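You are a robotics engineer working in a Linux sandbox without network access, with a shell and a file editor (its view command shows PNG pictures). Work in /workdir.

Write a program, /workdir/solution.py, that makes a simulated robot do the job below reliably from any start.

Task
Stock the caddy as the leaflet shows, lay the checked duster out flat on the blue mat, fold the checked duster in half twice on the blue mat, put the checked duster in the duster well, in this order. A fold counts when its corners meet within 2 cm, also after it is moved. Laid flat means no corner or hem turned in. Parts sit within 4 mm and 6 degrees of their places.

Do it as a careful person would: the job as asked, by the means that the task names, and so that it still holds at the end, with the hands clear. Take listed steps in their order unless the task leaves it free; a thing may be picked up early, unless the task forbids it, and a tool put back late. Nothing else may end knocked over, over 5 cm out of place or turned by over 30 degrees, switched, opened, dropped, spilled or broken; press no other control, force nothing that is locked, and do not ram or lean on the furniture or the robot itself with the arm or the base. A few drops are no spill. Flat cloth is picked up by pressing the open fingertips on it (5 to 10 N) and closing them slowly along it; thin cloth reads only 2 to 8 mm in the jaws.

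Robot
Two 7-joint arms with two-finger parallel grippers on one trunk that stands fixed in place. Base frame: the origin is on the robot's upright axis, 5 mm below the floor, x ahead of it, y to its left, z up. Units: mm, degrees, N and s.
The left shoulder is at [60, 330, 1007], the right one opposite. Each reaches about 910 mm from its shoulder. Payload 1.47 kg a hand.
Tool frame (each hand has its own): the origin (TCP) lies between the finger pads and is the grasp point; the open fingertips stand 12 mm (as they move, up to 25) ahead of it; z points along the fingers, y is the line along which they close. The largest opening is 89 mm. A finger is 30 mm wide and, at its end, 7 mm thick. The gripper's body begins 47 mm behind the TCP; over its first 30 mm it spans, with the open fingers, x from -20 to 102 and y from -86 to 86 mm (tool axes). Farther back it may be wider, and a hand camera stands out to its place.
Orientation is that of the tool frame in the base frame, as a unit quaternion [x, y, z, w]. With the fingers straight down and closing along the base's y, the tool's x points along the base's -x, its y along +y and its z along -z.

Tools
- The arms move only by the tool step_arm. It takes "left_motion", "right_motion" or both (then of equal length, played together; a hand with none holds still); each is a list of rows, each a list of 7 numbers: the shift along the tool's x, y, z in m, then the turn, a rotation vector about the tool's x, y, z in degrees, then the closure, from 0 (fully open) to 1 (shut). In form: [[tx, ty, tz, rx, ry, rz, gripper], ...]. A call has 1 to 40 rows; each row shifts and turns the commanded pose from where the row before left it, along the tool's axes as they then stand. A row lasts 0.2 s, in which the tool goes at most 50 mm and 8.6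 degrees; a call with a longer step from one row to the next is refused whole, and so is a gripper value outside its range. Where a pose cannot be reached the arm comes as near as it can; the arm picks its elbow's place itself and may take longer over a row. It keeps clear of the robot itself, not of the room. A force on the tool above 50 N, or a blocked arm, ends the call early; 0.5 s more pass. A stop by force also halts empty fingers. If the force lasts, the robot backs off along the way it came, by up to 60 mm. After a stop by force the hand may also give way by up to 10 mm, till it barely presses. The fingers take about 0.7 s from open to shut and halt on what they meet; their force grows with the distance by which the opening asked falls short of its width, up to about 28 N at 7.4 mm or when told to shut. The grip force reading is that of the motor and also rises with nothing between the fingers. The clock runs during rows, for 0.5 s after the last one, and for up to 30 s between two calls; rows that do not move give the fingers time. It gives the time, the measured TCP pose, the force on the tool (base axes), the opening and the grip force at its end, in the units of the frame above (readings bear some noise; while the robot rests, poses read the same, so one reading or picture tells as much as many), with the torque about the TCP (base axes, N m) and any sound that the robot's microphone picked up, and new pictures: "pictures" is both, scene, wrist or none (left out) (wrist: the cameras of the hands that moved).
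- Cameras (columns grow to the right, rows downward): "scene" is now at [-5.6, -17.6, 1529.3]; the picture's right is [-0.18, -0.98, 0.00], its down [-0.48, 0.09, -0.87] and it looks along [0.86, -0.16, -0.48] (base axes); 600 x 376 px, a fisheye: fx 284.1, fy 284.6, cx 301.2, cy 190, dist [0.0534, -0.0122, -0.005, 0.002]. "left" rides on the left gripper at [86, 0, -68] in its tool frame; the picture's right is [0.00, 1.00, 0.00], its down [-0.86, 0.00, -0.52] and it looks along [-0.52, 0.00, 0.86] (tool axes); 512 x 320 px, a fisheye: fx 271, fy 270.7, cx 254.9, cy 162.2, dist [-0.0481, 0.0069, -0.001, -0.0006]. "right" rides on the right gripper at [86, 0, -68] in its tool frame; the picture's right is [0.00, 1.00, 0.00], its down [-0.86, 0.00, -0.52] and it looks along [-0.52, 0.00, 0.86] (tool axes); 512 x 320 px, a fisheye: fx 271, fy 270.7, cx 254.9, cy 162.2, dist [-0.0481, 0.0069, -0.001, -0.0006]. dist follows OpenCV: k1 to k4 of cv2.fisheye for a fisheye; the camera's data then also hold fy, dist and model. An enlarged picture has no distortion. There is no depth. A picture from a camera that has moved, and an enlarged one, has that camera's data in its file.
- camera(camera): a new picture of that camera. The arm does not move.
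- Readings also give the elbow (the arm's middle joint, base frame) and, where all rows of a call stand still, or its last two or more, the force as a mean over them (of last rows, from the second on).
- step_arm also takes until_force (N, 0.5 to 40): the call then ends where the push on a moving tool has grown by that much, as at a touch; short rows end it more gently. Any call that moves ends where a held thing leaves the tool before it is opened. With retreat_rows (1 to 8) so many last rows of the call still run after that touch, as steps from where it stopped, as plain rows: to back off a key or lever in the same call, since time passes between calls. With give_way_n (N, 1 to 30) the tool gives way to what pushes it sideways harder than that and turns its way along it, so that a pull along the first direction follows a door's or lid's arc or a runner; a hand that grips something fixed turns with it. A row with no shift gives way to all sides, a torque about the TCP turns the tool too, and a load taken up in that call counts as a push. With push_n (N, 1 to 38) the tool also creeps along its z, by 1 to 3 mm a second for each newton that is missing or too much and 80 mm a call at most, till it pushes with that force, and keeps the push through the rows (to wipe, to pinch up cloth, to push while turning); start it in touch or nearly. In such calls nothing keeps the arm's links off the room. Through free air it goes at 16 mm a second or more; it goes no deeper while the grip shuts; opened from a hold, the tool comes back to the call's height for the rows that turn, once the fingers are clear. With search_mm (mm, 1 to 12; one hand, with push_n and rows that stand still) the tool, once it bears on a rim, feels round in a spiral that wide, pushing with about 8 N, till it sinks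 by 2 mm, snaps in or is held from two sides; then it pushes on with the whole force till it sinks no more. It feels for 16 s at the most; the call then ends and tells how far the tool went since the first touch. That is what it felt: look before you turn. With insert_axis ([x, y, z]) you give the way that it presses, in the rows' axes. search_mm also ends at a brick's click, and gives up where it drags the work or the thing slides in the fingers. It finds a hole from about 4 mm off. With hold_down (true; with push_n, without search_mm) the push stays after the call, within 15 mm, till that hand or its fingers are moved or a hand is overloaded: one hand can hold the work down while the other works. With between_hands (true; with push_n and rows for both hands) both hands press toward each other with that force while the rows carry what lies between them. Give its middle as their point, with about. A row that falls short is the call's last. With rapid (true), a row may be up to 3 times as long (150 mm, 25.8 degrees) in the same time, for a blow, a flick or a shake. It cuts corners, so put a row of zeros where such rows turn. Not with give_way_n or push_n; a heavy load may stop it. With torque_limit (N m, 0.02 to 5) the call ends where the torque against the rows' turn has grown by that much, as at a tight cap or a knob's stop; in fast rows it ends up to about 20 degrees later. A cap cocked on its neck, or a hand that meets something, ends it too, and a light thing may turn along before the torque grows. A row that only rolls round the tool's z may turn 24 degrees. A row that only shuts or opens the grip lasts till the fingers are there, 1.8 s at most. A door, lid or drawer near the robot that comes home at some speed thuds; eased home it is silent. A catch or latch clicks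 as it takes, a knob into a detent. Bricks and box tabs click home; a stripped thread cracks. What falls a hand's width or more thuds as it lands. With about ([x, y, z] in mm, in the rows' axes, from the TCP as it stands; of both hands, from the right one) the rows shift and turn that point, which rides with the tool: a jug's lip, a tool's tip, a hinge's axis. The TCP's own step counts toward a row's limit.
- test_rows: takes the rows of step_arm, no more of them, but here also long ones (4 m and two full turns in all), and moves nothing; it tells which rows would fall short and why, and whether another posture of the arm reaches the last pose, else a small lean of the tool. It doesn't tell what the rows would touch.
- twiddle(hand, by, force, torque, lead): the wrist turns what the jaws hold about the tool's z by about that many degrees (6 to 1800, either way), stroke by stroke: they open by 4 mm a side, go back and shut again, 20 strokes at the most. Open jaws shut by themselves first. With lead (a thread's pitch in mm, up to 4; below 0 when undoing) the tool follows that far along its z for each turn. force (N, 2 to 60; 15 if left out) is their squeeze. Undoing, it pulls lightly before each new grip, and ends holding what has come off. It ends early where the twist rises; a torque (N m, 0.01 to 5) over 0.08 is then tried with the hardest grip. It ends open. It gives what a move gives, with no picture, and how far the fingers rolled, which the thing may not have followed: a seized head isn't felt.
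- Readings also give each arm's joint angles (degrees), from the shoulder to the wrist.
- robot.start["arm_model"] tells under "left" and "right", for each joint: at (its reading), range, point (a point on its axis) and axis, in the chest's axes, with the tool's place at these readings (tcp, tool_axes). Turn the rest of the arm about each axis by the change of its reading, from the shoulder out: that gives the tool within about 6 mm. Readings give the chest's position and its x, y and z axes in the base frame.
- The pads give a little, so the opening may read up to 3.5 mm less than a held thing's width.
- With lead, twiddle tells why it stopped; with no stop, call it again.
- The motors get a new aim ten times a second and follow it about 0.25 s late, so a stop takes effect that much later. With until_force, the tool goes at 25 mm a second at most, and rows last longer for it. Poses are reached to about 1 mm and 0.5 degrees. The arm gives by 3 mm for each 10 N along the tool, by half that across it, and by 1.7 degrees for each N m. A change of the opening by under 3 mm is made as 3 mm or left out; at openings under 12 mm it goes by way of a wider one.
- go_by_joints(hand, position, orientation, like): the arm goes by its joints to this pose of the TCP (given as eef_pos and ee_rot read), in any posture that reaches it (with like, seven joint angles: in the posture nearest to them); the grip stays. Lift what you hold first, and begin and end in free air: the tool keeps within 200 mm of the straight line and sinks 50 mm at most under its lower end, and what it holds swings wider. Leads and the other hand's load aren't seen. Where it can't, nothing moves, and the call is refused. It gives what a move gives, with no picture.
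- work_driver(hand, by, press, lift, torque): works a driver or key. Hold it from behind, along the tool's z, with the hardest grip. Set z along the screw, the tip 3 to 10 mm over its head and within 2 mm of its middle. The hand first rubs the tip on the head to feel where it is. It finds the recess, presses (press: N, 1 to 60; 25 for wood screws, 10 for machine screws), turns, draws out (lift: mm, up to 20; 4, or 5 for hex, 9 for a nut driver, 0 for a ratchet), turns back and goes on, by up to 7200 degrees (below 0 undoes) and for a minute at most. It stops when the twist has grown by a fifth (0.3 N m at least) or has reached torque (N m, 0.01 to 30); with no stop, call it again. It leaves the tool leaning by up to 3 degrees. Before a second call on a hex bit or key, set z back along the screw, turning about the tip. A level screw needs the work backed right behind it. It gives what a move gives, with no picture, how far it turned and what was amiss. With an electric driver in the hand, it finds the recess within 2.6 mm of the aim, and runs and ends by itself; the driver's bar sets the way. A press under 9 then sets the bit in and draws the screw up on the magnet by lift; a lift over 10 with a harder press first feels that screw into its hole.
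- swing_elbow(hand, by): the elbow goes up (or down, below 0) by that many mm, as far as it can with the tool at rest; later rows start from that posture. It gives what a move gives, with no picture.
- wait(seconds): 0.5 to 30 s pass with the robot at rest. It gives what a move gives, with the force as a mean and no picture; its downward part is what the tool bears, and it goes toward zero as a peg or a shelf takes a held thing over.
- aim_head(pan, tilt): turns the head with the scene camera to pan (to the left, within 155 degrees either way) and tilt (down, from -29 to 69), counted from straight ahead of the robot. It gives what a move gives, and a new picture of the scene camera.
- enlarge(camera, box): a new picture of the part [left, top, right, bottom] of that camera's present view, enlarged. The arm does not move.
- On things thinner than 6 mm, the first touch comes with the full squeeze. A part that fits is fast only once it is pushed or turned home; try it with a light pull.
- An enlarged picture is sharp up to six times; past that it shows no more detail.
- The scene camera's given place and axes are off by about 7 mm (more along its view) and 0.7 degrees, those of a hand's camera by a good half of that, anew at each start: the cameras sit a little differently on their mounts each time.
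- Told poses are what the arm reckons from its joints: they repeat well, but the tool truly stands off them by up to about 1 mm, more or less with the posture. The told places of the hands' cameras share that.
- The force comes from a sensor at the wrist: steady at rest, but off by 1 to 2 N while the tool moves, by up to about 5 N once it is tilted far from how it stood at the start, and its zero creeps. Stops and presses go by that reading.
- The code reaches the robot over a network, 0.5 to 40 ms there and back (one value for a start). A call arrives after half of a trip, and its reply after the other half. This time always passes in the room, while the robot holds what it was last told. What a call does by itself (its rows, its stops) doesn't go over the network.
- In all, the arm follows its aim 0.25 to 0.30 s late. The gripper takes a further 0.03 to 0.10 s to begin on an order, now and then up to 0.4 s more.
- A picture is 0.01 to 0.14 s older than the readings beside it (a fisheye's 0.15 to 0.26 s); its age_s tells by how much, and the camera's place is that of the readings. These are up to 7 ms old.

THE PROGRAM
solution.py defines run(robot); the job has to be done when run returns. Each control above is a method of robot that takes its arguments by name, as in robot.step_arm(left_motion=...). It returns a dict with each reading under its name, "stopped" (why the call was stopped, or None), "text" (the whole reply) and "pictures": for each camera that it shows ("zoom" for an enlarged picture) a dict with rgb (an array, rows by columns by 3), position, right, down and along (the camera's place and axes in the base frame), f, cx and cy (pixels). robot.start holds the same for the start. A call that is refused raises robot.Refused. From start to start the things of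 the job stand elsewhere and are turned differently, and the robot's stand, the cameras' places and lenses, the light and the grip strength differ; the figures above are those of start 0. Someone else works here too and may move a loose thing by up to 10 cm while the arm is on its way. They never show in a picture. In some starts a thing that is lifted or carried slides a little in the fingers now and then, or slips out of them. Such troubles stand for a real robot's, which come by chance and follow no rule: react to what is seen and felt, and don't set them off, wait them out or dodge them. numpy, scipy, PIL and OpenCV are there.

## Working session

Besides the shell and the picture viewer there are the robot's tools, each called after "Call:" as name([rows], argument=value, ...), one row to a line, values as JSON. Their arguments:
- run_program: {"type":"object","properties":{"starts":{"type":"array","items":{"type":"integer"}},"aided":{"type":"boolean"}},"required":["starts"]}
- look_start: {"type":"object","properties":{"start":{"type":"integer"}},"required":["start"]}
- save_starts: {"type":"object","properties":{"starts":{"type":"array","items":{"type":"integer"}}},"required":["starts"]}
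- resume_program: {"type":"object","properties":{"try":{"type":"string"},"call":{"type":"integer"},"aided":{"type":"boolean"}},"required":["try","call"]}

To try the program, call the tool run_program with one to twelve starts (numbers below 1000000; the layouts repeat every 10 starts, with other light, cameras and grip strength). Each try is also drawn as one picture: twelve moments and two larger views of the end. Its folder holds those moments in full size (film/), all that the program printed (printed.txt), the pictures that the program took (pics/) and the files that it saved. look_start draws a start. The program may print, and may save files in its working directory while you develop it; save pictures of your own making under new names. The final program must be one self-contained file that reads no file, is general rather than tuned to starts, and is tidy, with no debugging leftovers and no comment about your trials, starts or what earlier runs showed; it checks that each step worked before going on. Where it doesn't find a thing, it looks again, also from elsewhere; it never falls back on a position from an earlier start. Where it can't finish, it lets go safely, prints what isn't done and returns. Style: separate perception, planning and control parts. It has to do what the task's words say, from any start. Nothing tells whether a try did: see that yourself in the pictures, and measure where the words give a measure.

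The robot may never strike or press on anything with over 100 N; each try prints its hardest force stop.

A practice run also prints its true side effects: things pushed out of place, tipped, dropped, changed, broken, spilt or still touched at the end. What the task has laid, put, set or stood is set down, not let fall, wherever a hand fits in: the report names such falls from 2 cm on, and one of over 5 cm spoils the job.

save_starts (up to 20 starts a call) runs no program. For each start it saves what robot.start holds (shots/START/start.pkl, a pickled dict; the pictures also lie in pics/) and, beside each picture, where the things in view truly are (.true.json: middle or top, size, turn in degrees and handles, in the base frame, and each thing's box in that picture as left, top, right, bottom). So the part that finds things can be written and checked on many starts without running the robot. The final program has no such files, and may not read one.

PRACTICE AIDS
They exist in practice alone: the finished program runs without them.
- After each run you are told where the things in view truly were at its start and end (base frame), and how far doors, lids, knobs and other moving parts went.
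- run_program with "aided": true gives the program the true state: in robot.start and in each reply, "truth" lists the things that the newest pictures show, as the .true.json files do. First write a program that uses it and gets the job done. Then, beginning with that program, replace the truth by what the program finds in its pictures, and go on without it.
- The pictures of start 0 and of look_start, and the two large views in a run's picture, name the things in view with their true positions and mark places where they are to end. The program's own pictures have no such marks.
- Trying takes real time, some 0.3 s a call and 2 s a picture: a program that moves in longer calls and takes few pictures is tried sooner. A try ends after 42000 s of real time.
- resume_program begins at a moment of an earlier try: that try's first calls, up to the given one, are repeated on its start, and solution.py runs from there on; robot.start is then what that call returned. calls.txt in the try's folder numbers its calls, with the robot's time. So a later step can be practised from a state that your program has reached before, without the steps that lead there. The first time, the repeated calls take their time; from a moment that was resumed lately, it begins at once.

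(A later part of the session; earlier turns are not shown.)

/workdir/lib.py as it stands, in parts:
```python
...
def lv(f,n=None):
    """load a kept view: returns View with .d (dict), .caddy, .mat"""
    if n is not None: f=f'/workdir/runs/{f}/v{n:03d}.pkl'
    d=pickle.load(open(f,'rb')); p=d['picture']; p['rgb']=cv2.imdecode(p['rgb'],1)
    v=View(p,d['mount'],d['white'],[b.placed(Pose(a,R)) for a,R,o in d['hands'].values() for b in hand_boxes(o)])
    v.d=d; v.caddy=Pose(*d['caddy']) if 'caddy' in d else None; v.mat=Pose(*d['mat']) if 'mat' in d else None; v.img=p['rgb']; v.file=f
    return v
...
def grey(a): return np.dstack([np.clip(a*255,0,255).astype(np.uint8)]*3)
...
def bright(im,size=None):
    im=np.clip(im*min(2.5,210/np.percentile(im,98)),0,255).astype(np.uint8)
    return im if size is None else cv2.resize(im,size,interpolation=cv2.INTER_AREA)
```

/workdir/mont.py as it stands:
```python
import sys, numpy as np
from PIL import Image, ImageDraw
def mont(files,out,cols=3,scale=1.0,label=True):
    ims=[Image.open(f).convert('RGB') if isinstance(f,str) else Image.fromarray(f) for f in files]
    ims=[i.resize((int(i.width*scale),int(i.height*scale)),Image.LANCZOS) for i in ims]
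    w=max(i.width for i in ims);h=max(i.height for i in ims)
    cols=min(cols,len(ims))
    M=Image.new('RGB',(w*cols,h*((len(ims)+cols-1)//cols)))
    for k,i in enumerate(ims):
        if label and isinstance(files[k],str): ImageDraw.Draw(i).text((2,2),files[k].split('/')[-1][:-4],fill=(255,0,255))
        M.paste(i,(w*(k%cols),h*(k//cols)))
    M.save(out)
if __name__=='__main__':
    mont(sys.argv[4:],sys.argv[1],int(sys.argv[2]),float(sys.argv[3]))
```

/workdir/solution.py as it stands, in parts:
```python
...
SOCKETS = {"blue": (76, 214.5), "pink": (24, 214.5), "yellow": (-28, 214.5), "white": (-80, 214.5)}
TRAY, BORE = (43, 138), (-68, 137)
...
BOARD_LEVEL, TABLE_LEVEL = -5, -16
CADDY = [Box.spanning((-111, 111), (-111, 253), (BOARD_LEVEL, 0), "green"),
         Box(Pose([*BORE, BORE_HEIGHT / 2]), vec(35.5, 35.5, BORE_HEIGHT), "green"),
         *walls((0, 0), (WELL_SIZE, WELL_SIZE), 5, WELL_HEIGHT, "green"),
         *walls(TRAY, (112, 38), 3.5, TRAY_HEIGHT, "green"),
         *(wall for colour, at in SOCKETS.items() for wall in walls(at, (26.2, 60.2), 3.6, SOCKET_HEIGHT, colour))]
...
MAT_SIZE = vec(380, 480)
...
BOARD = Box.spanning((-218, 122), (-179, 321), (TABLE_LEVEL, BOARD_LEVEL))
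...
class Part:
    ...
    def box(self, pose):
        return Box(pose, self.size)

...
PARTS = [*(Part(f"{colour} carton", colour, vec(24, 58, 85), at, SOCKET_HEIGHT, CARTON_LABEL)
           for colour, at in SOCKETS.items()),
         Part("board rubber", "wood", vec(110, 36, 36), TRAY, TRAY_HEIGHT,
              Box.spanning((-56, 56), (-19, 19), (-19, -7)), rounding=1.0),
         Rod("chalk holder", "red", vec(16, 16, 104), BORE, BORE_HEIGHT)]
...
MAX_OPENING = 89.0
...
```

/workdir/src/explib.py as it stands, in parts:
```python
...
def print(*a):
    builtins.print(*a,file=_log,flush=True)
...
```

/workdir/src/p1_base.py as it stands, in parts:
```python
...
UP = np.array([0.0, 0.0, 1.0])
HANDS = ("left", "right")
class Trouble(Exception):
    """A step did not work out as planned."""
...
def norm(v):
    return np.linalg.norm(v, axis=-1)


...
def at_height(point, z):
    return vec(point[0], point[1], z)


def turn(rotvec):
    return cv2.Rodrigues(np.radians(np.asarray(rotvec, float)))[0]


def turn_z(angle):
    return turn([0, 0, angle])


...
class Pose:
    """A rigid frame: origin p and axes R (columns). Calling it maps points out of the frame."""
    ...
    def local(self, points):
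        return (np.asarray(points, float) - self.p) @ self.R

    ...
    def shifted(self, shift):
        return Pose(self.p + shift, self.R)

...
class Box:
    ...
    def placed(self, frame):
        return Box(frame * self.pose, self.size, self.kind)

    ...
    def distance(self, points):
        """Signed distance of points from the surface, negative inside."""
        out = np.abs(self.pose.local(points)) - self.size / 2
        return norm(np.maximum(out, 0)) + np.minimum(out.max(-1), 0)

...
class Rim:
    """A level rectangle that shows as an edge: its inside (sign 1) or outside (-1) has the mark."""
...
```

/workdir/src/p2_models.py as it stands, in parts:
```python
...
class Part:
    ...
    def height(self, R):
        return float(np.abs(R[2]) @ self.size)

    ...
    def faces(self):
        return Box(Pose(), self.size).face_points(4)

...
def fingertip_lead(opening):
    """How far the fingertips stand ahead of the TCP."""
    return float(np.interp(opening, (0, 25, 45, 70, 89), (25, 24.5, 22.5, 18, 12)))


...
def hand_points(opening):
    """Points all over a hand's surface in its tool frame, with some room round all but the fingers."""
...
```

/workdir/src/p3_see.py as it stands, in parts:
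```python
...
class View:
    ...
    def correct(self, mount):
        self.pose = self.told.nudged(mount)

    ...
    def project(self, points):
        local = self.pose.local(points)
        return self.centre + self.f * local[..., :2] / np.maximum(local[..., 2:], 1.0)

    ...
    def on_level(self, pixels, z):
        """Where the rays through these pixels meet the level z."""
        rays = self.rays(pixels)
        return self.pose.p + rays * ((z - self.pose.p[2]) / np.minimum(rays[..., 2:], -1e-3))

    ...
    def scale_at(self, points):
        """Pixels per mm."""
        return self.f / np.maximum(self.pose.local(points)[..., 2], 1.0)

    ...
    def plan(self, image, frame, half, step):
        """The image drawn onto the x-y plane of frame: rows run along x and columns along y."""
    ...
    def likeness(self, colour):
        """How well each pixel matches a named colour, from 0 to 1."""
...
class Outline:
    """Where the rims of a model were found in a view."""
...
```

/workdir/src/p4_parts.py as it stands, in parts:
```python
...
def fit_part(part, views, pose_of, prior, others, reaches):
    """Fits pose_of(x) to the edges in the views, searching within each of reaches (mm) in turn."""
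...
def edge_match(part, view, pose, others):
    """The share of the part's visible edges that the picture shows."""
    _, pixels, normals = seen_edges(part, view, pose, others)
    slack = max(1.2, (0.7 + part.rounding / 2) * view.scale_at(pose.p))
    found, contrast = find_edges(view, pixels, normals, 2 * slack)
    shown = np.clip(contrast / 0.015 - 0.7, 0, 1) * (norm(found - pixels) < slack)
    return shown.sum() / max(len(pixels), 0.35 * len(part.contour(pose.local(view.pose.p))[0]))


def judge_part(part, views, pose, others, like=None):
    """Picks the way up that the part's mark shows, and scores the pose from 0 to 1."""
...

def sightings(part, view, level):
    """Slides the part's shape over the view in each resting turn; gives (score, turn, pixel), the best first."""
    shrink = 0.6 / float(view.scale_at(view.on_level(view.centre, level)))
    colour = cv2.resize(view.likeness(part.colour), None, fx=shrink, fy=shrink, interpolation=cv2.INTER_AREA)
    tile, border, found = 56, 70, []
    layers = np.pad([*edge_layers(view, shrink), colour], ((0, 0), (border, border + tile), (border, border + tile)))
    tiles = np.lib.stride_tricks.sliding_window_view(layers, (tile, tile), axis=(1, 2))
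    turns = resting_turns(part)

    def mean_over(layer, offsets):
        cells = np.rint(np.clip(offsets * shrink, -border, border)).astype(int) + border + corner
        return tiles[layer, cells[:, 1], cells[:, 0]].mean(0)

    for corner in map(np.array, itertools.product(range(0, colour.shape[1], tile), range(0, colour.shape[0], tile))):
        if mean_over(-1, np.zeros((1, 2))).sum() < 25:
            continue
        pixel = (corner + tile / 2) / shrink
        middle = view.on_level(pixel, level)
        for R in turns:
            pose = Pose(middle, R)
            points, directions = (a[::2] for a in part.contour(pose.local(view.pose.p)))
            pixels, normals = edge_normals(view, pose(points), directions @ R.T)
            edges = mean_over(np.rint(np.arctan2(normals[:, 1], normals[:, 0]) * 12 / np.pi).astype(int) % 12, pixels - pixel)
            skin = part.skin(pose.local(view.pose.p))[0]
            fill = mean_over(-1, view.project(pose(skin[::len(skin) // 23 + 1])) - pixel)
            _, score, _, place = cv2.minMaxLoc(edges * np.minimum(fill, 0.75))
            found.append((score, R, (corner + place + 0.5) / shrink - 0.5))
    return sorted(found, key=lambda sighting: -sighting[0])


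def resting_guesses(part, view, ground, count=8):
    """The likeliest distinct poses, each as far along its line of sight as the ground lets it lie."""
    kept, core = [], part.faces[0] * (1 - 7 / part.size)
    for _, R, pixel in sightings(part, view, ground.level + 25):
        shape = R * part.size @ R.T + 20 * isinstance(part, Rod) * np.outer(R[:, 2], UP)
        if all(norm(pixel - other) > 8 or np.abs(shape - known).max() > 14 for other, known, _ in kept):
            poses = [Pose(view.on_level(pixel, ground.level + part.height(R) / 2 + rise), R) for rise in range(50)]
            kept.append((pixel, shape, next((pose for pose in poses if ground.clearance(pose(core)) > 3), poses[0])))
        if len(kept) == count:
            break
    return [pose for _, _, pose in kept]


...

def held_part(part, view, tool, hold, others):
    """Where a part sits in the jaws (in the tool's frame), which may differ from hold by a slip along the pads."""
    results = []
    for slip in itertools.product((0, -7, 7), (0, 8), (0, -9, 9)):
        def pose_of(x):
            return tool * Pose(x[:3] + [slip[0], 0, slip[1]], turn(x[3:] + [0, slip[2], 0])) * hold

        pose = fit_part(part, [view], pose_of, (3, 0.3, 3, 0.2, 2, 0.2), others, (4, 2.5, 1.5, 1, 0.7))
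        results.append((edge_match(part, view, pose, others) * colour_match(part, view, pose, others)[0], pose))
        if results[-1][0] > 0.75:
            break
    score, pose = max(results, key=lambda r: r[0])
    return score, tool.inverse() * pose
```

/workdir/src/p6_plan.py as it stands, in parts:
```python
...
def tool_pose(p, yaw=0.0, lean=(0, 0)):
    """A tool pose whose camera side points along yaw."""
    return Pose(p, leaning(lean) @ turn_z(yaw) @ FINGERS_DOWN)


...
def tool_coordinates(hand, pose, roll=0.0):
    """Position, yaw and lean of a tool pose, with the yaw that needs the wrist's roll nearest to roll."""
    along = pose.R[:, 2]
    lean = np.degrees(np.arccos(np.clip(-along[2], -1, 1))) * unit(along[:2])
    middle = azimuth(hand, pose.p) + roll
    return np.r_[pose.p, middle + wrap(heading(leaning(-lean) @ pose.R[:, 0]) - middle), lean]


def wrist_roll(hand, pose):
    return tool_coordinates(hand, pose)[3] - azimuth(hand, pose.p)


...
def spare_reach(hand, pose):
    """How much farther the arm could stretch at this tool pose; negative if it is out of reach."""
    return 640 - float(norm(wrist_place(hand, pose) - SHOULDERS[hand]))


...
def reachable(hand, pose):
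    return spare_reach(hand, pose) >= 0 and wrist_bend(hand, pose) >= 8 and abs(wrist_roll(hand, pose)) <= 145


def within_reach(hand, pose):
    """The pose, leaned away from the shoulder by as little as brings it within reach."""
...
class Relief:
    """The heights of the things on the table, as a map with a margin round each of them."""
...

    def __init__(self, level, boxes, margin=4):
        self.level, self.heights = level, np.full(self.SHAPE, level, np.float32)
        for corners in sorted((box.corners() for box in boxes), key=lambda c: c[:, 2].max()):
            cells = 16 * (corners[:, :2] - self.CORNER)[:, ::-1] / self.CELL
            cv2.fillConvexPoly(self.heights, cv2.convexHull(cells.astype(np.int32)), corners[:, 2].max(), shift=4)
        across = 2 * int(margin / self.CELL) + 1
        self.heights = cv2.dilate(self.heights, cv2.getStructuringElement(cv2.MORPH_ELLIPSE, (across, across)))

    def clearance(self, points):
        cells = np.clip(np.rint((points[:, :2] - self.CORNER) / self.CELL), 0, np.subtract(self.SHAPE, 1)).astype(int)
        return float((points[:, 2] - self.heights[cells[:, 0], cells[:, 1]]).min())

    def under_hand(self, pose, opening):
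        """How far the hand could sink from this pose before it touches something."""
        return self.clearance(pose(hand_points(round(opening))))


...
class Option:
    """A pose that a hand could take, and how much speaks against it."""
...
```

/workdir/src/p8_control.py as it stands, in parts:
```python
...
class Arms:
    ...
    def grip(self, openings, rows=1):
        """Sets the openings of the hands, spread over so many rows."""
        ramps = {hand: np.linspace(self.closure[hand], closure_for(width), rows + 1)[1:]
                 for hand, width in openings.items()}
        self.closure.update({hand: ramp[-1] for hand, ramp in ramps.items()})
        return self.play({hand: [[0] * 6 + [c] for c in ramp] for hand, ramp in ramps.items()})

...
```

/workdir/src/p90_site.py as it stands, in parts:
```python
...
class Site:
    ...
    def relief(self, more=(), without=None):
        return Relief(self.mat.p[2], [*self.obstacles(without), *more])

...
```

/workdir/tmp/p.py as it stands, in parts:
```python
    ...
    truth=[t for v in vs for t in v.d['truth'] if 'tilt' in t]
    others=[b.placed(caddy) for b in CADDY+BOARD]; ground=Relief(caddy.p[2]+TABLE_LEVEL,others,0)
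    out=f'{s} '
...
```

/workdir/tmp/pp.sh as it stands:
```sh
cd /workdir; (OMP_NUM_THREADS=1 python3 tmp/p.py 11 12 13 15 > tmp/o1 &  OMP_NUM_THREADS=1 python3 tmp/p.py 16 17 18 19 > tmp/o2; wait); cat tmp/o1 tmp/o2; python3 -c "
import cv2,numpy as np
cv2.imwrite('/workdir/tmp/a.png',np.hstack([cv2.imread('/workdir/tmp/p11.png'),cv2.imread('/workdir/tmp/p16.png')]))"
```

View /workdir/tmp/a.png

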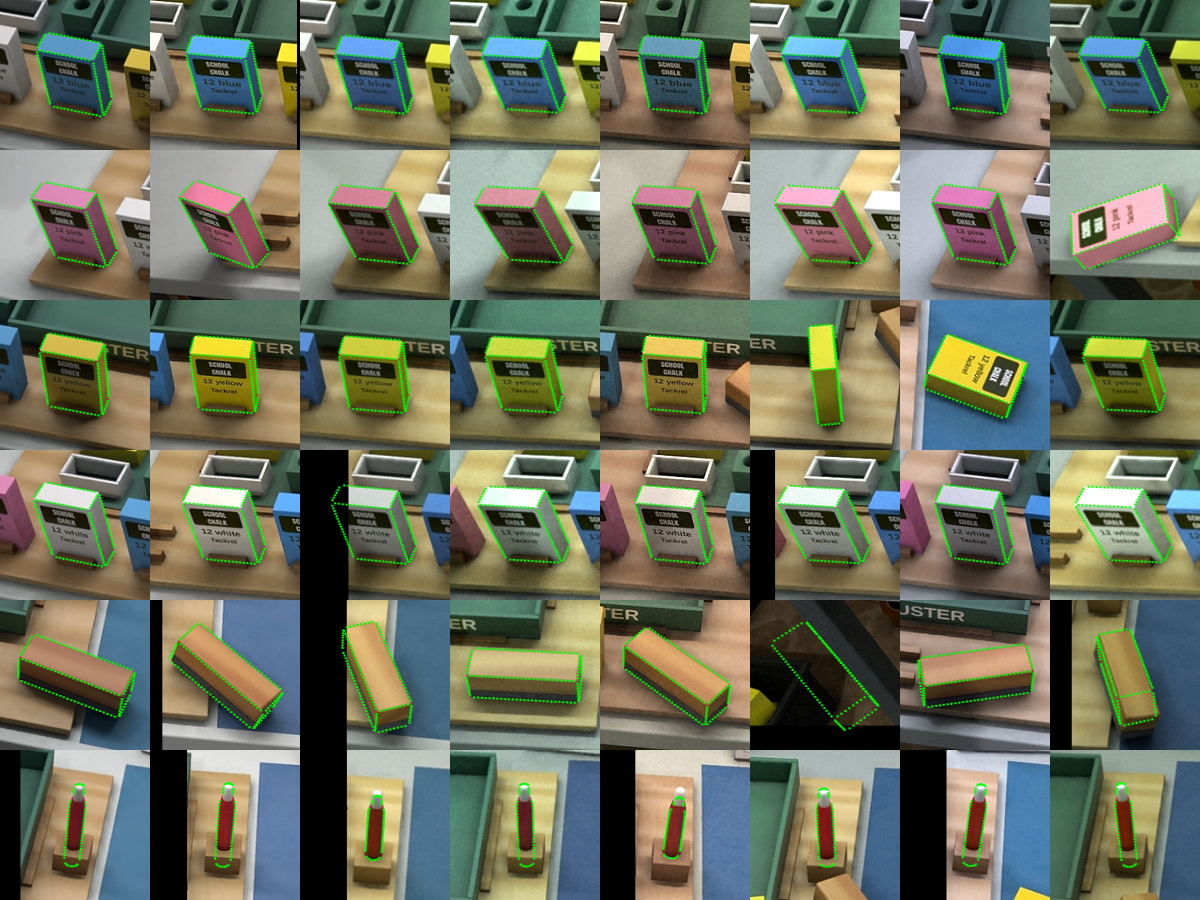

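```bash
cd /workdir && python3 - <<'E'
s=open('src/p4_parts.py').read()
a=s.index('def resting_guesses'); b=s.index('def held_part')
s=s[:a]+'''def gaps_below(part, pose, ground):
    """How far each half of the part hovers above the ground. Its outermost 3.5 mm are not counted."""
    core = pose(part.faces[0] * (1 - 7 / part.size))
    lengthwise = pose.R[:, (part.size * (1 - np.abs(pose.R[2]))).argmax()]
    return [ground.clearance(core[side * (core - pose.p) @ lengthwise >= 0]) - 3.5 for side in (1, -1)]


def resting_guesses(part, view, ground, count=10):
    """The likeliest distinct poses, each as far along its line of sight as the ground lets it lie."""
    kept = []
    for _, R, pixel in sightings(part, view, ground):
        shape = R * part.size @ R.T + 20 * isinstance(part, Rod) * np.outer(R[:, 2], UP)
        if all(norm(pixel - other) > 8 or np.abs(shape - known).max() > 14 for other, known, _ in kept):
            poses = [Pose(view.on_level(pixel, ground.level + part.height(R) / 2 + rise), R) for rise in range(50)]
            kept.append((pixel, shape, next((p for p in poses if min(gaps_below(part, p, ground)) > -0.5), poses[0])))
        if len(kept) == count:
            break
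    return [pose for _, _, pose in kept]


def refine_part(part, views, pose, others, like=None):
    """Fits a pose that is near the truth; gives its score and the pose. One view alone leaves the height as it is."""
    others = [box for box in others if box.distance(pose.p) < 160]
    prior = (4, 4, 0.2, 0.7, 0.7, 4) if len(views) == 1 else (4, 4, 3, 2, 2, 4)
    fitted = fit_part(part, views, lambda x: Pose(pose.p + x[:3], turn(x[3:]) @ pose.R), prior, others, (5, 3, 2, 1))
    return judge_part(part, views, fitted, others, like)


def search_part(part, views, ground, others):
    """Looks for a part in any resting pose in the first view; gives the best score and pose over all views.

    It counts against a pose if the part would not be borne at both ends, or would be perched on something.
    """
    results = [(0.0, None)]
    for guess in resting_guesses(part, views[0], ground):
        score, pose = refine_part(part, views, guess, others)
        unborne = np.abs(gaps_below(part, pose, ground)).max() - 3
        perched = pose.p[2] - part.height(pose.R) / 2 - ground.level + TABLE_LEVEL
        results.append((score - 0.01 * np.clip(unborne, 0, 12) - 0.01 * np.clip(perched + 3, 0, 8), pose))
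    return max(results, key=lambda result: result[0])


'''+s[b:]
s=s.replace('''def sightings(part, view, level):''','''def sightings(part, view, ground):''').replace('''    shrink = 0.6 / float(view.scale_at(view.on_level(view.centre, level)))
    colour = cv2.resize(view.likeness(part.colour), None, fx=shrink, fy=shrink, interpolation=cv2.INTER_AREA)
''','''    level = ground.level + 25
    shrink = 0.6 / float(view.scale_at(view.on_level(view.centre, level)))
    colour = cv2.resize(view.likeness(part.colour), None, fx=shrink, fy=shrink, interpolation=cv2.INTER_AREA)
    colour *= ground.bears(view.on_level(np.indices(colour.shape[::-1]).T / shrink, ground.level))
''').replace("0.35 * len(part.contour","0.5 * len(part.contour")
open('src/p4_parts.py','w').write(s)
s=open('src/p6_plan.py').read()
s=s.replace('''    def __init__(self, level, boxes, margin=4):
        self.level, self.heights = level, np.full(self.SHAPE, level, np.float32)''','''    def __init__(self, mat, boxes, margin=4):
        self.mat, self.level = mat, mat.p[2]
        self.heights = np.full(self.SHAPE, self.level, np.float32)''').replace('''    def clearance(''','''    def bears(self, points):
        """Which points lie behind the table's front edge, which runs just before the mat."""
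        return self.mat.local(points)[..., 0] > -MAT_SIZE[0] / 2 - 70

    def clearance(''')
open('src/p6_plan.py','w').write(s)
s=open('src/p90_site.py').read()
s=s.replace("Relief(self.mat.p[2], ","Relief(self.mat, ")
open('src/p90_site.py','w').write(s)
s=open('tmp/p.py').read()
s=s.replace("Relief(caddy.p[2]+TABLE_LEVEL,","Relief(vs[0].mat,")
open('tmp/p.py','w').write(s)
E
bash tmp/pp.sh 2>&1 | tail -12; python3 - <<'E'
import sys; sys.path.insert(0,'/workdir')
from lib import *
ims=[]
for s in (11,12,13,15,16,17,18,19):
    v=lv(f'010_start{s}',1); w=lv(f'010_start{s}',12); v.correct(w.d['mount'])
    im=bright(v.plan(v.rgb,w.mat*Pose([-100,400,0]),(200,750),2.0)); 
    for x in (-190,-207,-260): cv2.line(im,(0,(x+300)//2),(750,(x+300)//2),(255,0,255),1)
    ims.append(im[::-1,::-1])
mont(ims,'/workdir/tmp/a.png',2)
E
```

```text
11 | blue  0.94 (0.39) e1.1 t0/0 | pink  0.97 (0.25) e1.1 t0/0 | yello 0.97 (0.51) e1.8 t0/0 | white 0.94 (0.55) e1.1 t0/0 | board 0.90 (0.19) e1.8 t1/0 | chalk 0.86 (0.17) e1.4 t0/0  24
12 | blue  0.95 (0.56) e1.0 t0/0 | pink  0.92 (0.22) e2.1 t0/0 | yello 0.97 (0.46) e1.0 t0/0 | white 0.92 (0.69) e1.8 t0/0 | board 0.82 (0.23) e3.0 t14/10 | chalk 0.73 (0.00) e3.7 t0/0  21
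13 | blue  0.94 (0.56) e0.8 t0/0 | pink  0.94 (0.09) e0.9 t0/0 | yello 0.94 (0.53) e1.1 t0/0 | white 0.92 (0.53) e0.8 t0/0 | board 0.98 (0.20) e0.9 t1/0 | chalk 0.63 (0.27) e44.9 t102/0  22
15 | blue  0.94 (0.37) e1.4 t0/0 | pink  0.93 (0.09) e1.7 t0/0 | yello 0.96 (0.48) e1.5 t0/0 | white 0.92 (0.56) e1.6 t0/0 | board 0.84 (0.46) e1.1 t0/0 | chalk 0.84 (0.14) e3.4 t0/0  22
16 | blue  0.93 (0.47) e0.6 t0/0 | pink  0.95 (0.05) e1.4 t0/0 | yello 0.89 (0.57) e1.1 t0/0 | white 0.97 (0.52) e1.2 t0/0 | board 0.92 (0.45) e0.5 t1/0 | chalk 0.69 (0.65) e41.0 t104/0  19
17 | blue  0.95 (0.32) e0.4 t0/0 | pink  0.97 (0.07) e1.4 t0/0 | yello 0.89 (0.58) e1.1 t1/0 | white 0.92 (0.58) e1.3 t0/0 | board 0.68 (0.25) e4.3 t13/11 | chalk 0.68 (0.16) e28.1 t104/0  21
18 | blue  0.94 (0.50) e2.1 t0/0 | pink  0.99 (0.15) e2.5 t0/0 | yello 0.98 (0.17) e2.4 t91/90 | white 0.95 (0.69) e2.1 t0/0 | board 0.89 (0.33) e2.2 t1/0 | chalk 0.64 (0.19) e4.5 t0/0  23
19 | blue  0.92 (0.27) e4.0 t0/0 | pink  0.85 (0.08) e5.9 t90/90 | yello 0.92 (0.33) e11.9 t1/0 | white 0.86 (0.62) e4.7 t0/0 | board 0.49 (0.19) e13.1 t13/15 | chalk 0.71 (0.04) e3.4 t0/0  21
```

View /workdir/tmp/a.png

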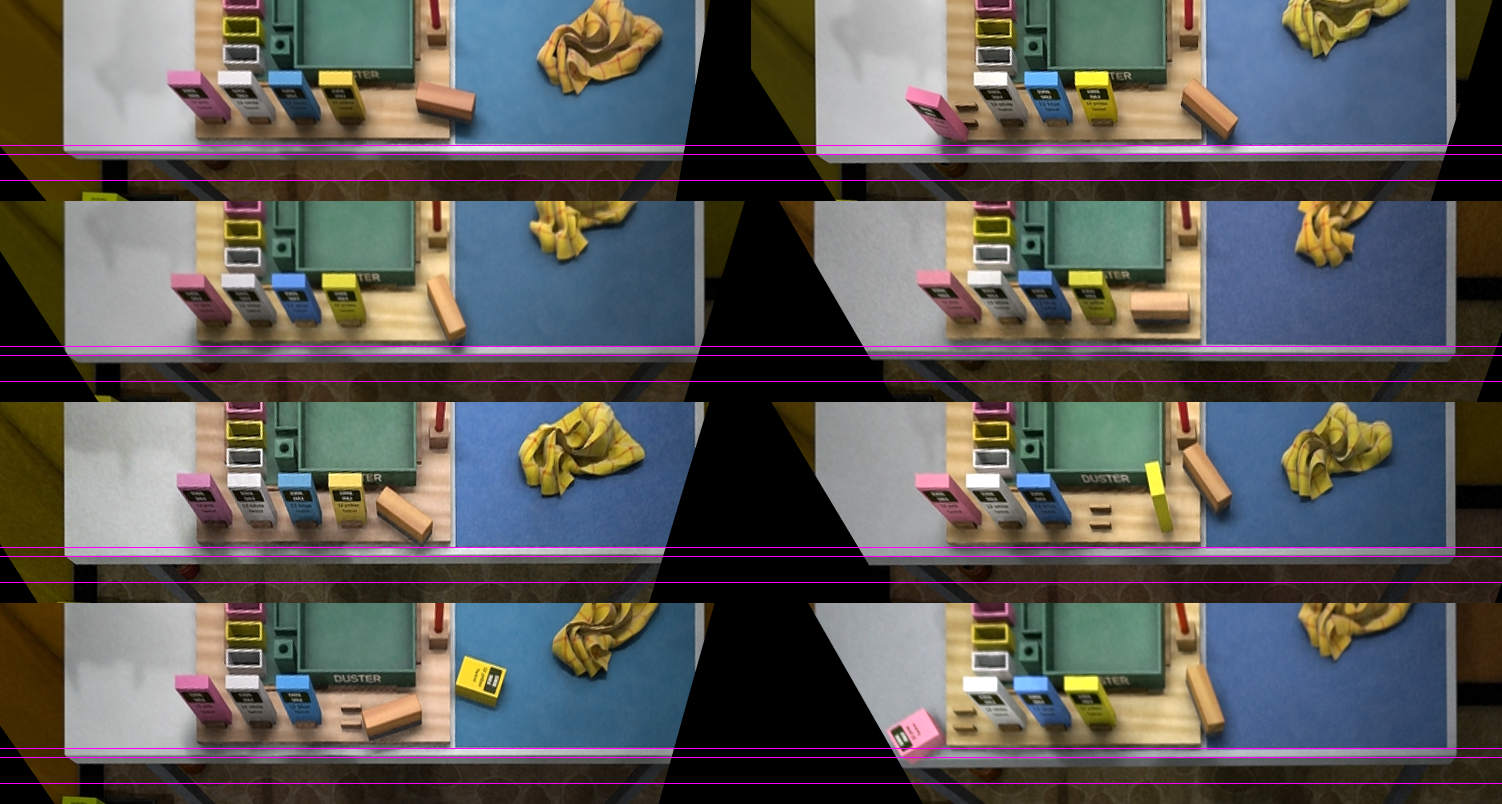

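```bash
cd /workdir && sed -i 's|> -MAT_SIZE\[0\] / 2 - 70|> -MAT_SIZE[0] / 2 - 40|' src/p6_plan.py && cat > src/p7_partplan.py <<'E'


# ======================================================================================
# Planning: moving the parts
# ======================================================================================

PICK_SLACK, RELEASE_SLACK, STRAIGHT_RISE, MOST_TILT = 20, 10, 40, 58


@dataclass(eq=False)
class Grasp:
    """The tool's pose in a part's frame, the width between the jaws, and how much speaks against it."""
    tool: Pose
    width: float
    cost: float


@dataclass
class Transfer:
    """One pick and place: the tool's pose at both ends, and the part's pose at the goal."""
    hand: str
    grasp: Grasp
    pick: Pose
    place: Pose
    goal: Pose
    cost: float


def grasps_along(part, closing, way):
    """The best grasps with the fingers along way: well on the pads, near the middle, and not too deep."""
    box, width = part.box(Pose()), float(closing @ part.size)
    R = np.column_stack([np.cross(closing, way), closing, way])
    spans = [np.linspace(5 - s / 2, s / 2 - 5, 1 + 2 * int(s / 17)) for s in part.size * (1 - closing)]
    tips = np.array(list(itertools.product(*(span if len(span) > 1 else [0] for span in spans))))
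    tips = np.vstack([tips, tips + 6 * way])
    pads = tips[:, None] + np.array(list(itertools.product(range(-12, 13, 3), [0], range(-34, 0, 3)))) @ R.T
    on = box.distance(pads) < 0
    depth = (box.distance(tips[:, None] - np.outer(range(90), way)) < 4).sum(1)
    lever = norm((pads * on[..., None]).sum(1)) / np.maximum(on.sum(1), 1)
    aside = np.abs(tips @ R[:, 0])
    costs = 120 * np.maximum(0.55 - on.mean(1), 0) + 0.15 * lever + 0.3 * aside + np.maximum(depth - 32, 0)
    kept = []
    for k in np.argsort(costs):
        if on[k].mean() > 0.22 and depth[k] < 46 and all(norm(tips[k] - tips[j]) > 6 for j in kept):
            kept.append(k)
    return [Grasp(Pose(tips[k] - fingertip_lead(width) * way, R), width, costs[k]) for k in kept[:10]]


@functools.lru_cache(maxsize=None)
def grasps_of(part):
    axes = [1] if isinstance(part, Rod) else np.flatnonzero(part.size < MAX_OPENING - PICK_SLACK)
    return [grasp for closing in np.eye(3)[axes] for angle in range(0, 360, 6)
            for grasp in grasps_along(part, closing, turn(angle * closing) @ np.roll(closing, 1))]


class Berth:
    """A pose in which a part rests or is to rest, and the ways in which the hands can hold it there."""

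    def __init__(self, part, pose, relief, slack):
        self.part, self.pose, self.relief, self.slack = part, pose, relief, slack
        self.spun, self.known = [pose * Pose(R=turn_z(spin)) for spin in part.spins], {}
        downward = -np.array([spun.R[2] for spun in self.spun]) @ np.array([g.tool.R[:, 2] for g in grasps_of(part)]).T
        self.tilts = np.degrees(np.arccos(np.clip(downward.max(0), -1, 1)))

    def allows(self, hand, tool, width):
        return (-tool.R[2, 2] > np.cos(np.radians(MOST_TILT)) and reachable(hand, tool)
                and reachable(hand, tool.shifted(STRAIGHT_RISE * UP))
                and all(self.relief.under_hand(tool, opening) > 1.5 for opening in (width, width + self.slack)))

    def hold(self, hand, grasp):
        """The hand's best option with this grasp, or None."""
        if (hand, grasp) not in self.known:
            tools = [spun * grasp.tool for spun in self.spun]
            options = sorted((Option(hand, tool, 0.08 * abs(wrist_roll(hand, tool))
                                     + 0.3 * max(40 - spare_reach(hand, tool), 0)) for tool in tools), key=lambda o: o.cost)
            self.known[hand, grasp] = next((o for o in options if self.allows(hand, o.pose, grasp.width)), None)
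        return self.known[hand, grasp]


def plan_transfer(start, goal):
    """The best single pick and place between two berths, or None."""
    grasps, best = grasps_of(start.part), None
    costs = np.array([grasp.cost for grasp in grasps]) + (start.tilts ** 2 + goal.tilts ** 2) / 100
    for k in np.argsort(costs):
        if best and best.cost < costs[k]:
            break
        for hand in HANDS if max(start.tilts[k], goal.tilts[k]) < MOST_TILT else ():
            place = goal.hold(hand, grasps[k])
            pick = place and start.hold(hand, grasps[k])
            if pick and (not best or costs[k] + pick.cost + place.cost < best.cost):
                best = Transfer(hand, grasps[k], pick.pose, place.pose, goal.pose, costs[k] + pick.cost + place.cost)
    return best


def stopovers(part, caddy, relief):
    """Berths in the empty duster well, where a part can be put down for a new grip."""
    ups = {(round(R[2, 2]), round(part.height(R))): R for R in QUARTER_TURNS if not isinstance(part, Rod) or R[2, 0]}
    poses = [caddy * Pose([x, y, part.height(R) / 2], turn_z(yaw) @ R) for R in ups.values()
             for yaw in range(0, 180 if R[2, 2] else 360, 45) for x, y in ((0, 15),)]
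    return [Berth(part, pose, relief, PICK_SLACK) for pose in poses if relief.clearance(pose(part.faces[0])) > -1]


def plan_stocking(part, pose, caddy, relief):
    """The first transfer of the shortest series that brings the part to its seat."""
    start, seat = Berth(part, pose, relief, PICK_SLACK), Berth(part, part.seat(caddy), relief, RELEASE_SLACK)
    reached, waiting = {seat: 0.0}, None
    for _ in range(4):
        firsts = [(t.cost + cost, t) for berth, cost in reached.items() if (t := plan_transfer(start, berth))]
        if firsts:
            return min(firsts, key=lambda first: first[0])[1]
        waiting = [berth for berth in waiting or stopovers(part, caddy, relief) if berth not in reached]
        onward = {berth: [t.cost + cost for known, cost in reached.items() if (t := plan_transfer(berth, known))]
                  for berth in waiting}
        reached = {berth: min(costs) for berth, costs in onward.items() if costs}
    raise Trouble(f"the {part.name} cannot be gripped where it lies")


def carrying_height(hand, part, grasp, ends, relief):
    """The lowest height of the TCP at which the hand and the part pass over everything between two tool poses."""
    load = np.vstack([grasp.tool.local(part.faces[0]), hand_points(round(grasp.width))])
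    level = max(end.p[2] for end in ends) + STRAIGHT_RISE
    knots = [tool_coordinates(hand, within_reach(hand, Pose(at_height(end.p, level + 60), end.R))) for end in ends]
    gap = min(relief.clearance(tool_pose(at_height(c, level), c[3], c[4:])(load)) for c in np.linspace(*knots, 40))
    return level + max(22 - gap, 0)
E
cat > tmp/g.py <<'E'
import sys; sys.path.insert(0,'/workdir')
from lib import *
L=[(747,172,761,1),(735,260,763,0),(730,128,749,2),(715,366,751,4)]
for part in PARTS[3:]:
    t=time.time(); print(part.name,len(grasps_of(part)),round(time.time()-t,2))
def go(part,local,caddy,mat,others,tag):
    t=time.time(); pose=caddy*local; relief=Relief(mat,[b.placed(caddy) for b in CADDY+BOARD]+others); out=f'{tag:14}'
    for k in range(4):
        try: T=plan_stocking(part,pose,caddy,relief)
        except Trouble as e: out+=' FAIL'; break
        c=lambda p:tool_coordinates(T.hand,p)[3:].round().astype(int).tolist()
        out+=f" | {T.hand[0]} w{T.grasp.width:.0f} tip{T.grasp.tool([0,0,fingertip_lead(T.grasp.width)]).round().astype(int).tolist()} g{T.grasp.cost:.0f} {c(T.pick)}>{c(T.place)} h{carrying_height(T.hand,part,T.grasp,(T.pick,T.place),relief)-T.place.p[2]:.0f}".replace(', ',',')
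        pose=T.goal
        if norm(pose.p-part.seat(caddy).p)<1: break
    print(out,f'{time.time()-t:.1f}s')
for l in [L[int(a)] for a in sys.argv[1:]]:
    caddy=Pose(l[:3],turn_z(l[3])); mat=caddy*Pose([-32,-429,-16]); print(l)
    home=[Pose([-172.5,y,37.5]) for y in (103,279,15,191)]+[Pose([-165,-110,13],turn_z(60)),Pose([-20,-155,47])]
    oth=lambda i:[p.box(p.seat(caddy) if j<i else caddy*home[j]) for j,p in enumerate(PARTS) if j!=i]
    for i,part in enumerate(PARTS): go(part,home[i],caddy,mat,oth(i),part.name)
    for yaw in (0,60,120,180,240,300): go(PARTS[2],Pose([-103,-237,-4],turn_z(yaw)@turn([0,90,0])),caddy,mat,oth(2),f'flat {yaw}')
    go(PARTS[1],Pose([-200,376,-4],turn_z(121)@turn([0,90,0])),caddy,mat,oth(1),'pink9')
    go(PARTS[0],Pose([-200,376,13],turn([90,0,0])),caddy,mat,oth(0),'side')
    go(PARTS[0],Pose([-200,376,26.5],turn([180,0,0])),caddy,mat,oth(0),'upside')
    go(PARTS[4],home[4]*Pose(R=turn([90,0,0])),caddy,mat,oth(4),'rub side')
    go(PARTS[4],home[4]*Pose(R=turn([180,0,0])),caddy,mat,oth(4),'rub upside')
    for yaw in (0,90,180): go(PARTS[5],Pose([-60,-260,-8],turn_z(yaw)@turn([0,90,0])),caddy,mat,oth(5),f'rod {yaw}')
E
python3 tmp/g.py 2 3
```

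```text
white carton 1200 0.84
board rubber 1200 1.31
chalk holder 531 0.08
(730, 128, 749, 2)
blue carton    | l w58 tip[-1,0,17] g6 [2,12,0]>[2,12,0] h52 0.8s
pink carton    | l w58 tip[0,0,15] g5 [2,6,0]>[2,6,0] h45 0.8s
yellow carton  | l w58 tip[0,0,15] g4 [2,0,0]>[2,0,0] h52 0.8s
white carton   | l w58 tip[0,0,15] g4 [2,0,0]>[2,0,0] h45 0.0s
board rubber   FAIL 0.1s
chalk holder   | l w16 tip[0,0,-8] g9 [-28,16,-8]>[2,18,1] h52 0.1s
flat 0         FAIL 1.7s
flat 60        FAIL 1.7s
flat 120       FAIL 1.7s
flat 180       FAIL 1.8s
flat 240       FAIL 1.7s
flat 300       FAIL 1.8s
pink9          FAIL 1.8s
side           | l w24 tip[0,2,-1] g3 [92,0,6]>[47,4,4] h102 | l w24 tip[0,12,11] g4 [47,29,31]>[92,2,-48] h41 | l w58 tip[-1,0,17] g6 [2,12,0]>[2,12,0] h52 1.3s
upside         | l w24 tip[0,-12,-11] g4 [92,2,-48]>[47,29,31] h127 | l w24 tip[0,-2,1] g3 [47,4,4]>[92,0,6] h40 | l w24 tip[0,12,11] g4 [-88,1,-42]>[92,2,-48] h40 | l w58 tip[-1,0,17] g6 [2,12,0]>[2,12,0] h52 2.6s
rub side       FAIL 0.1s
rub upside     FAIL 0.1s
rod 0          FAIL 1.2s
rod 90         FAIL 1.3s
rod 180        FAIL 1.2s
(715, 366, 751, 4)
blue carton    | l w58 tip[-2,0,17] g6 [4,18,1]>[4,18,1] h52 0.0s
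pink carton    | l w58 tip[-1,0,17] g6 [4,12,1]>[4,12,1] h45 0.1s
yellow carton  | l w58 tip[0,0,15] g4 [4,0,0]>[4,0,0] h52 0.0s
white carton   | l w58 tip[0,0,15] g4 [4,0,0]>[4,0,0] h45 0.0s
board rubber   FAIL 0.1s
chalk holder   | l w16 tip[0,0,18] g12 [-11,0,0]>[19,0,0] h52 0.0s
flat 0         FAIL 1.6s
flat 60        FAIL 1.6s
flat 120       FAIL 1.6s
flat 180       FAIL 1.6s
flat 240       FAIL 1.6s
flat 300       FAIL 1.6s
pink9          FAIL 1.7s
side           | l w24 tip[0,2,0] g2 [94,0,0]>[-41,0,0] h102 | l w24 tip[0,12,11] g4 [-41,32,-28]>[94,3,-48] h40 | l w58 tip[5,0,-6] g8 [4,18,1]>[4,18,1] h52 1.3s
upside         | l w24 tip[0,-8,-22] g7 [94,3,-36]>[-86,4,-54] h137 | l w24 tip[0,12,11] g4 [94,-3,42]>[94,3,-48] h42 | l w58 tip[5,0,-6] g8 [4,18,1]>[4,18,1] h52 1.2s
rub side       FAIL 0.1s
rub upside     FAIL 0.1s
rod 0          FAIL 0.9s
rod 90         FAIL 0.9s
rod 180        FAIL 0.9s
```

```bash
cd /workdir && python3 - <<'E'
from lib import *
runs=sorted(glob.glob('runs/035_*')+glob.glob('runs/031_*'))
ims=[]
for n in (2,6,8):
  for z in (12,):
    acc=0
    for r in runs:
        w=lv(r+'/v012.pkl'); v=lv(f'{r}/v{n:03d}.pkl')
        if 'mounts' not in w.d: continue
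        v.correct(w.d['mounts']['left']); fr=w.caddy*Pose([5,140,z]); half=(115,45)
        im=v.plan(v.value,fr,half,0.2); acc=acc+im/np.median(im)
    im=grey((acc/np.percentile(acc,99))**1.2)
    px=lambda x,y:(int((y-140+45)*5),int((x-5+115)*5))
    for (c,s) in ((TRAY,(112,38)),(TRAY,(119,45))):
        for sx in(-1,1):
            for sy in (-1,1): cv2.circle(im,px(c[0]+sx*s[0]/2,c[1]+sy*s[1]/2),2,(255,0,255),-1)
    ims.append(np.ascontiguousarray(im.transpose(1,0,2)[::-1])); print(n,w.caddy.local(v.pose.p))
mont(ims,'/workdir/tmp/a.png',1)
E
```

```text
2 [-62.01  61.12 286.9 ]
6 [-65.7  255.51 285.93]
8 [ -5.99 160.11 299.53]
```

View /workdir/tmp/a.png

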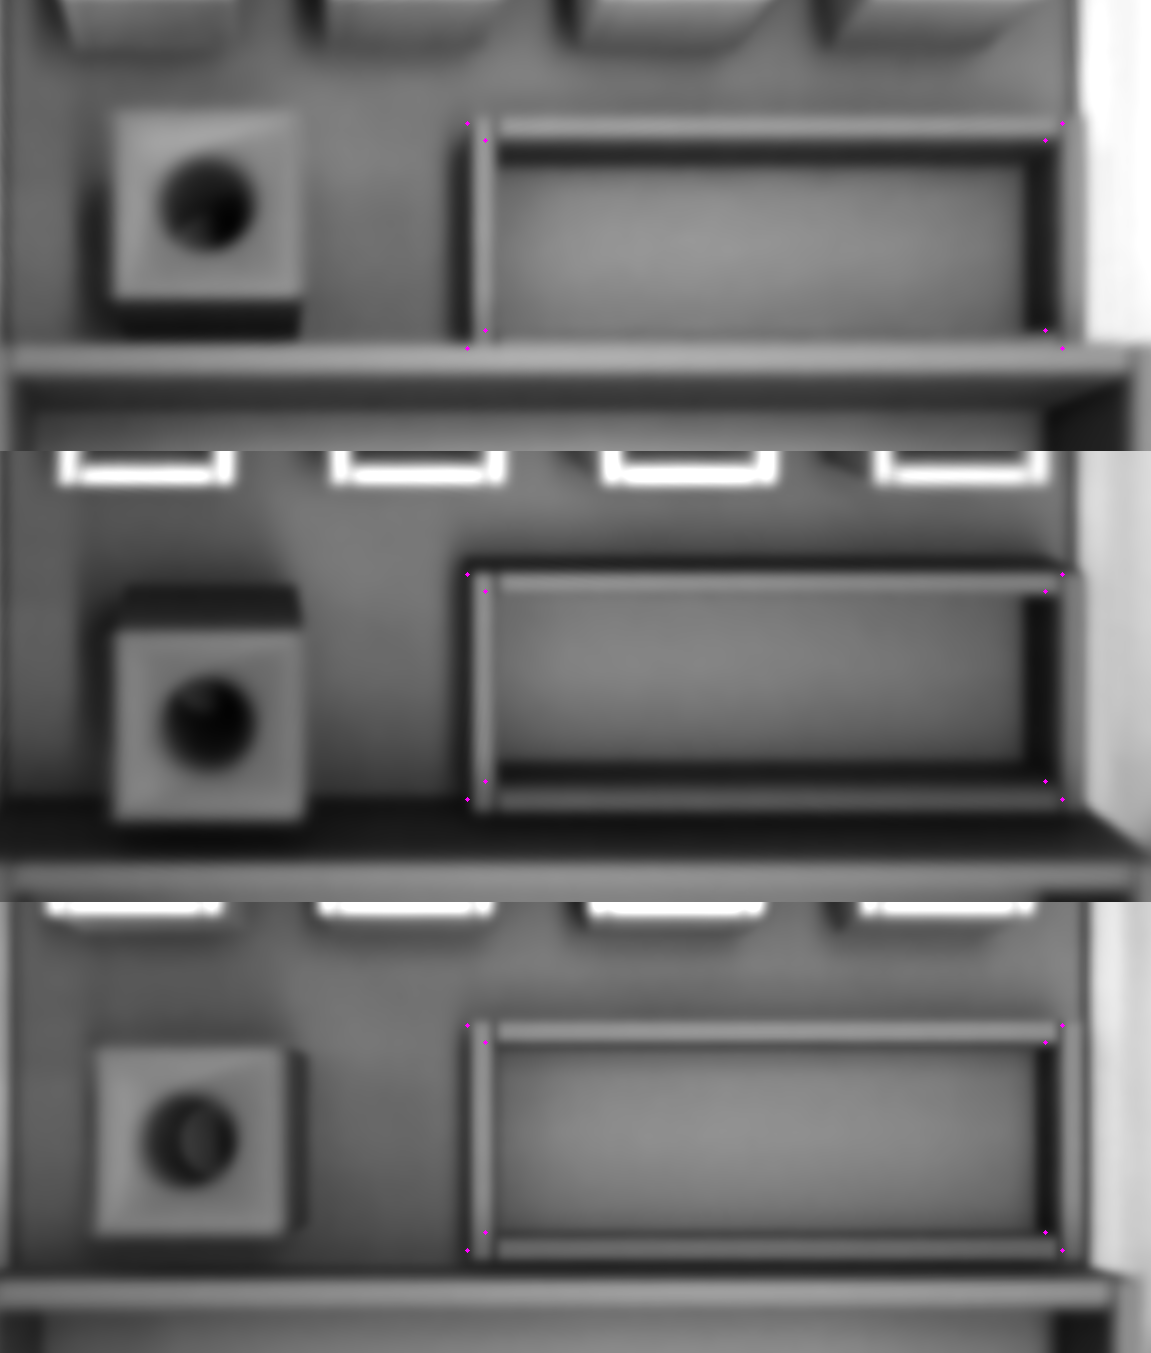

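```bash
cd /workdir && python3 - <<'E'
from lib import *
from scipy.optimize import least_squares
runs=sorted(glob.glob('runs/035_*')+glob.glob('runs/031_*'))
V=[]
for r in runs:
    w=lv(r+'/v012.pkl')
    if 'mounts' not in w.d: continue
    for n in (2,4,6,8):
        v=lv(f'{r}/v{n:03d}.pkl'); v.correct(w.d['mounts']['left']); V.append((v,w.caddy))
for name,c,s,sg in [('bore',(*BORE,30),(35.5,35.5),1),('trayin',(45.3,137.5,14),(112.2,38.3),-1)]+[(k,(*at,23.3),(26.2,60.2),-1) for k,at in SOCKETS.items()]+[('stand',(-20,-155,19),(36,36),1)]:
    x=np.r_[c,s]
    for it in range(3):
        O=[(Outline(v,f,[Rim(tuple(x[:3]),tuple(x[3:]),'bright',sg)],3),f) for v,f in V]; x0=x.copy()
        def res(y):
            return np.concatenate([np.sum((o.view.project(f((o.points-x0[:3])*np.r_[y[3:]/x0[3:],1]+y[:3]))-o.found)*o.normals,-1) for o,f in O])
        x=least_squares(res,x,loss='cauchy',f_scale=.5).x
    print(name,x)
E
```

```text
bore [-68.08 137.15  29.91  35.36  35.35]
trayin [ 45.31 137.39  11.86 114.02  39.8 ]
blue [ 76.01 214.39  23.14  26.17  60.21]
pink [ 24.07 214.39  23.04  26.22  60.13]
yellow [-27.98 214.33  23.27  26.18  60.13]
white [-80.06 214.28  23.24  25.92  59.91]
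stand [ -19.99 -155.17   19.6    35.95   36.34]
```

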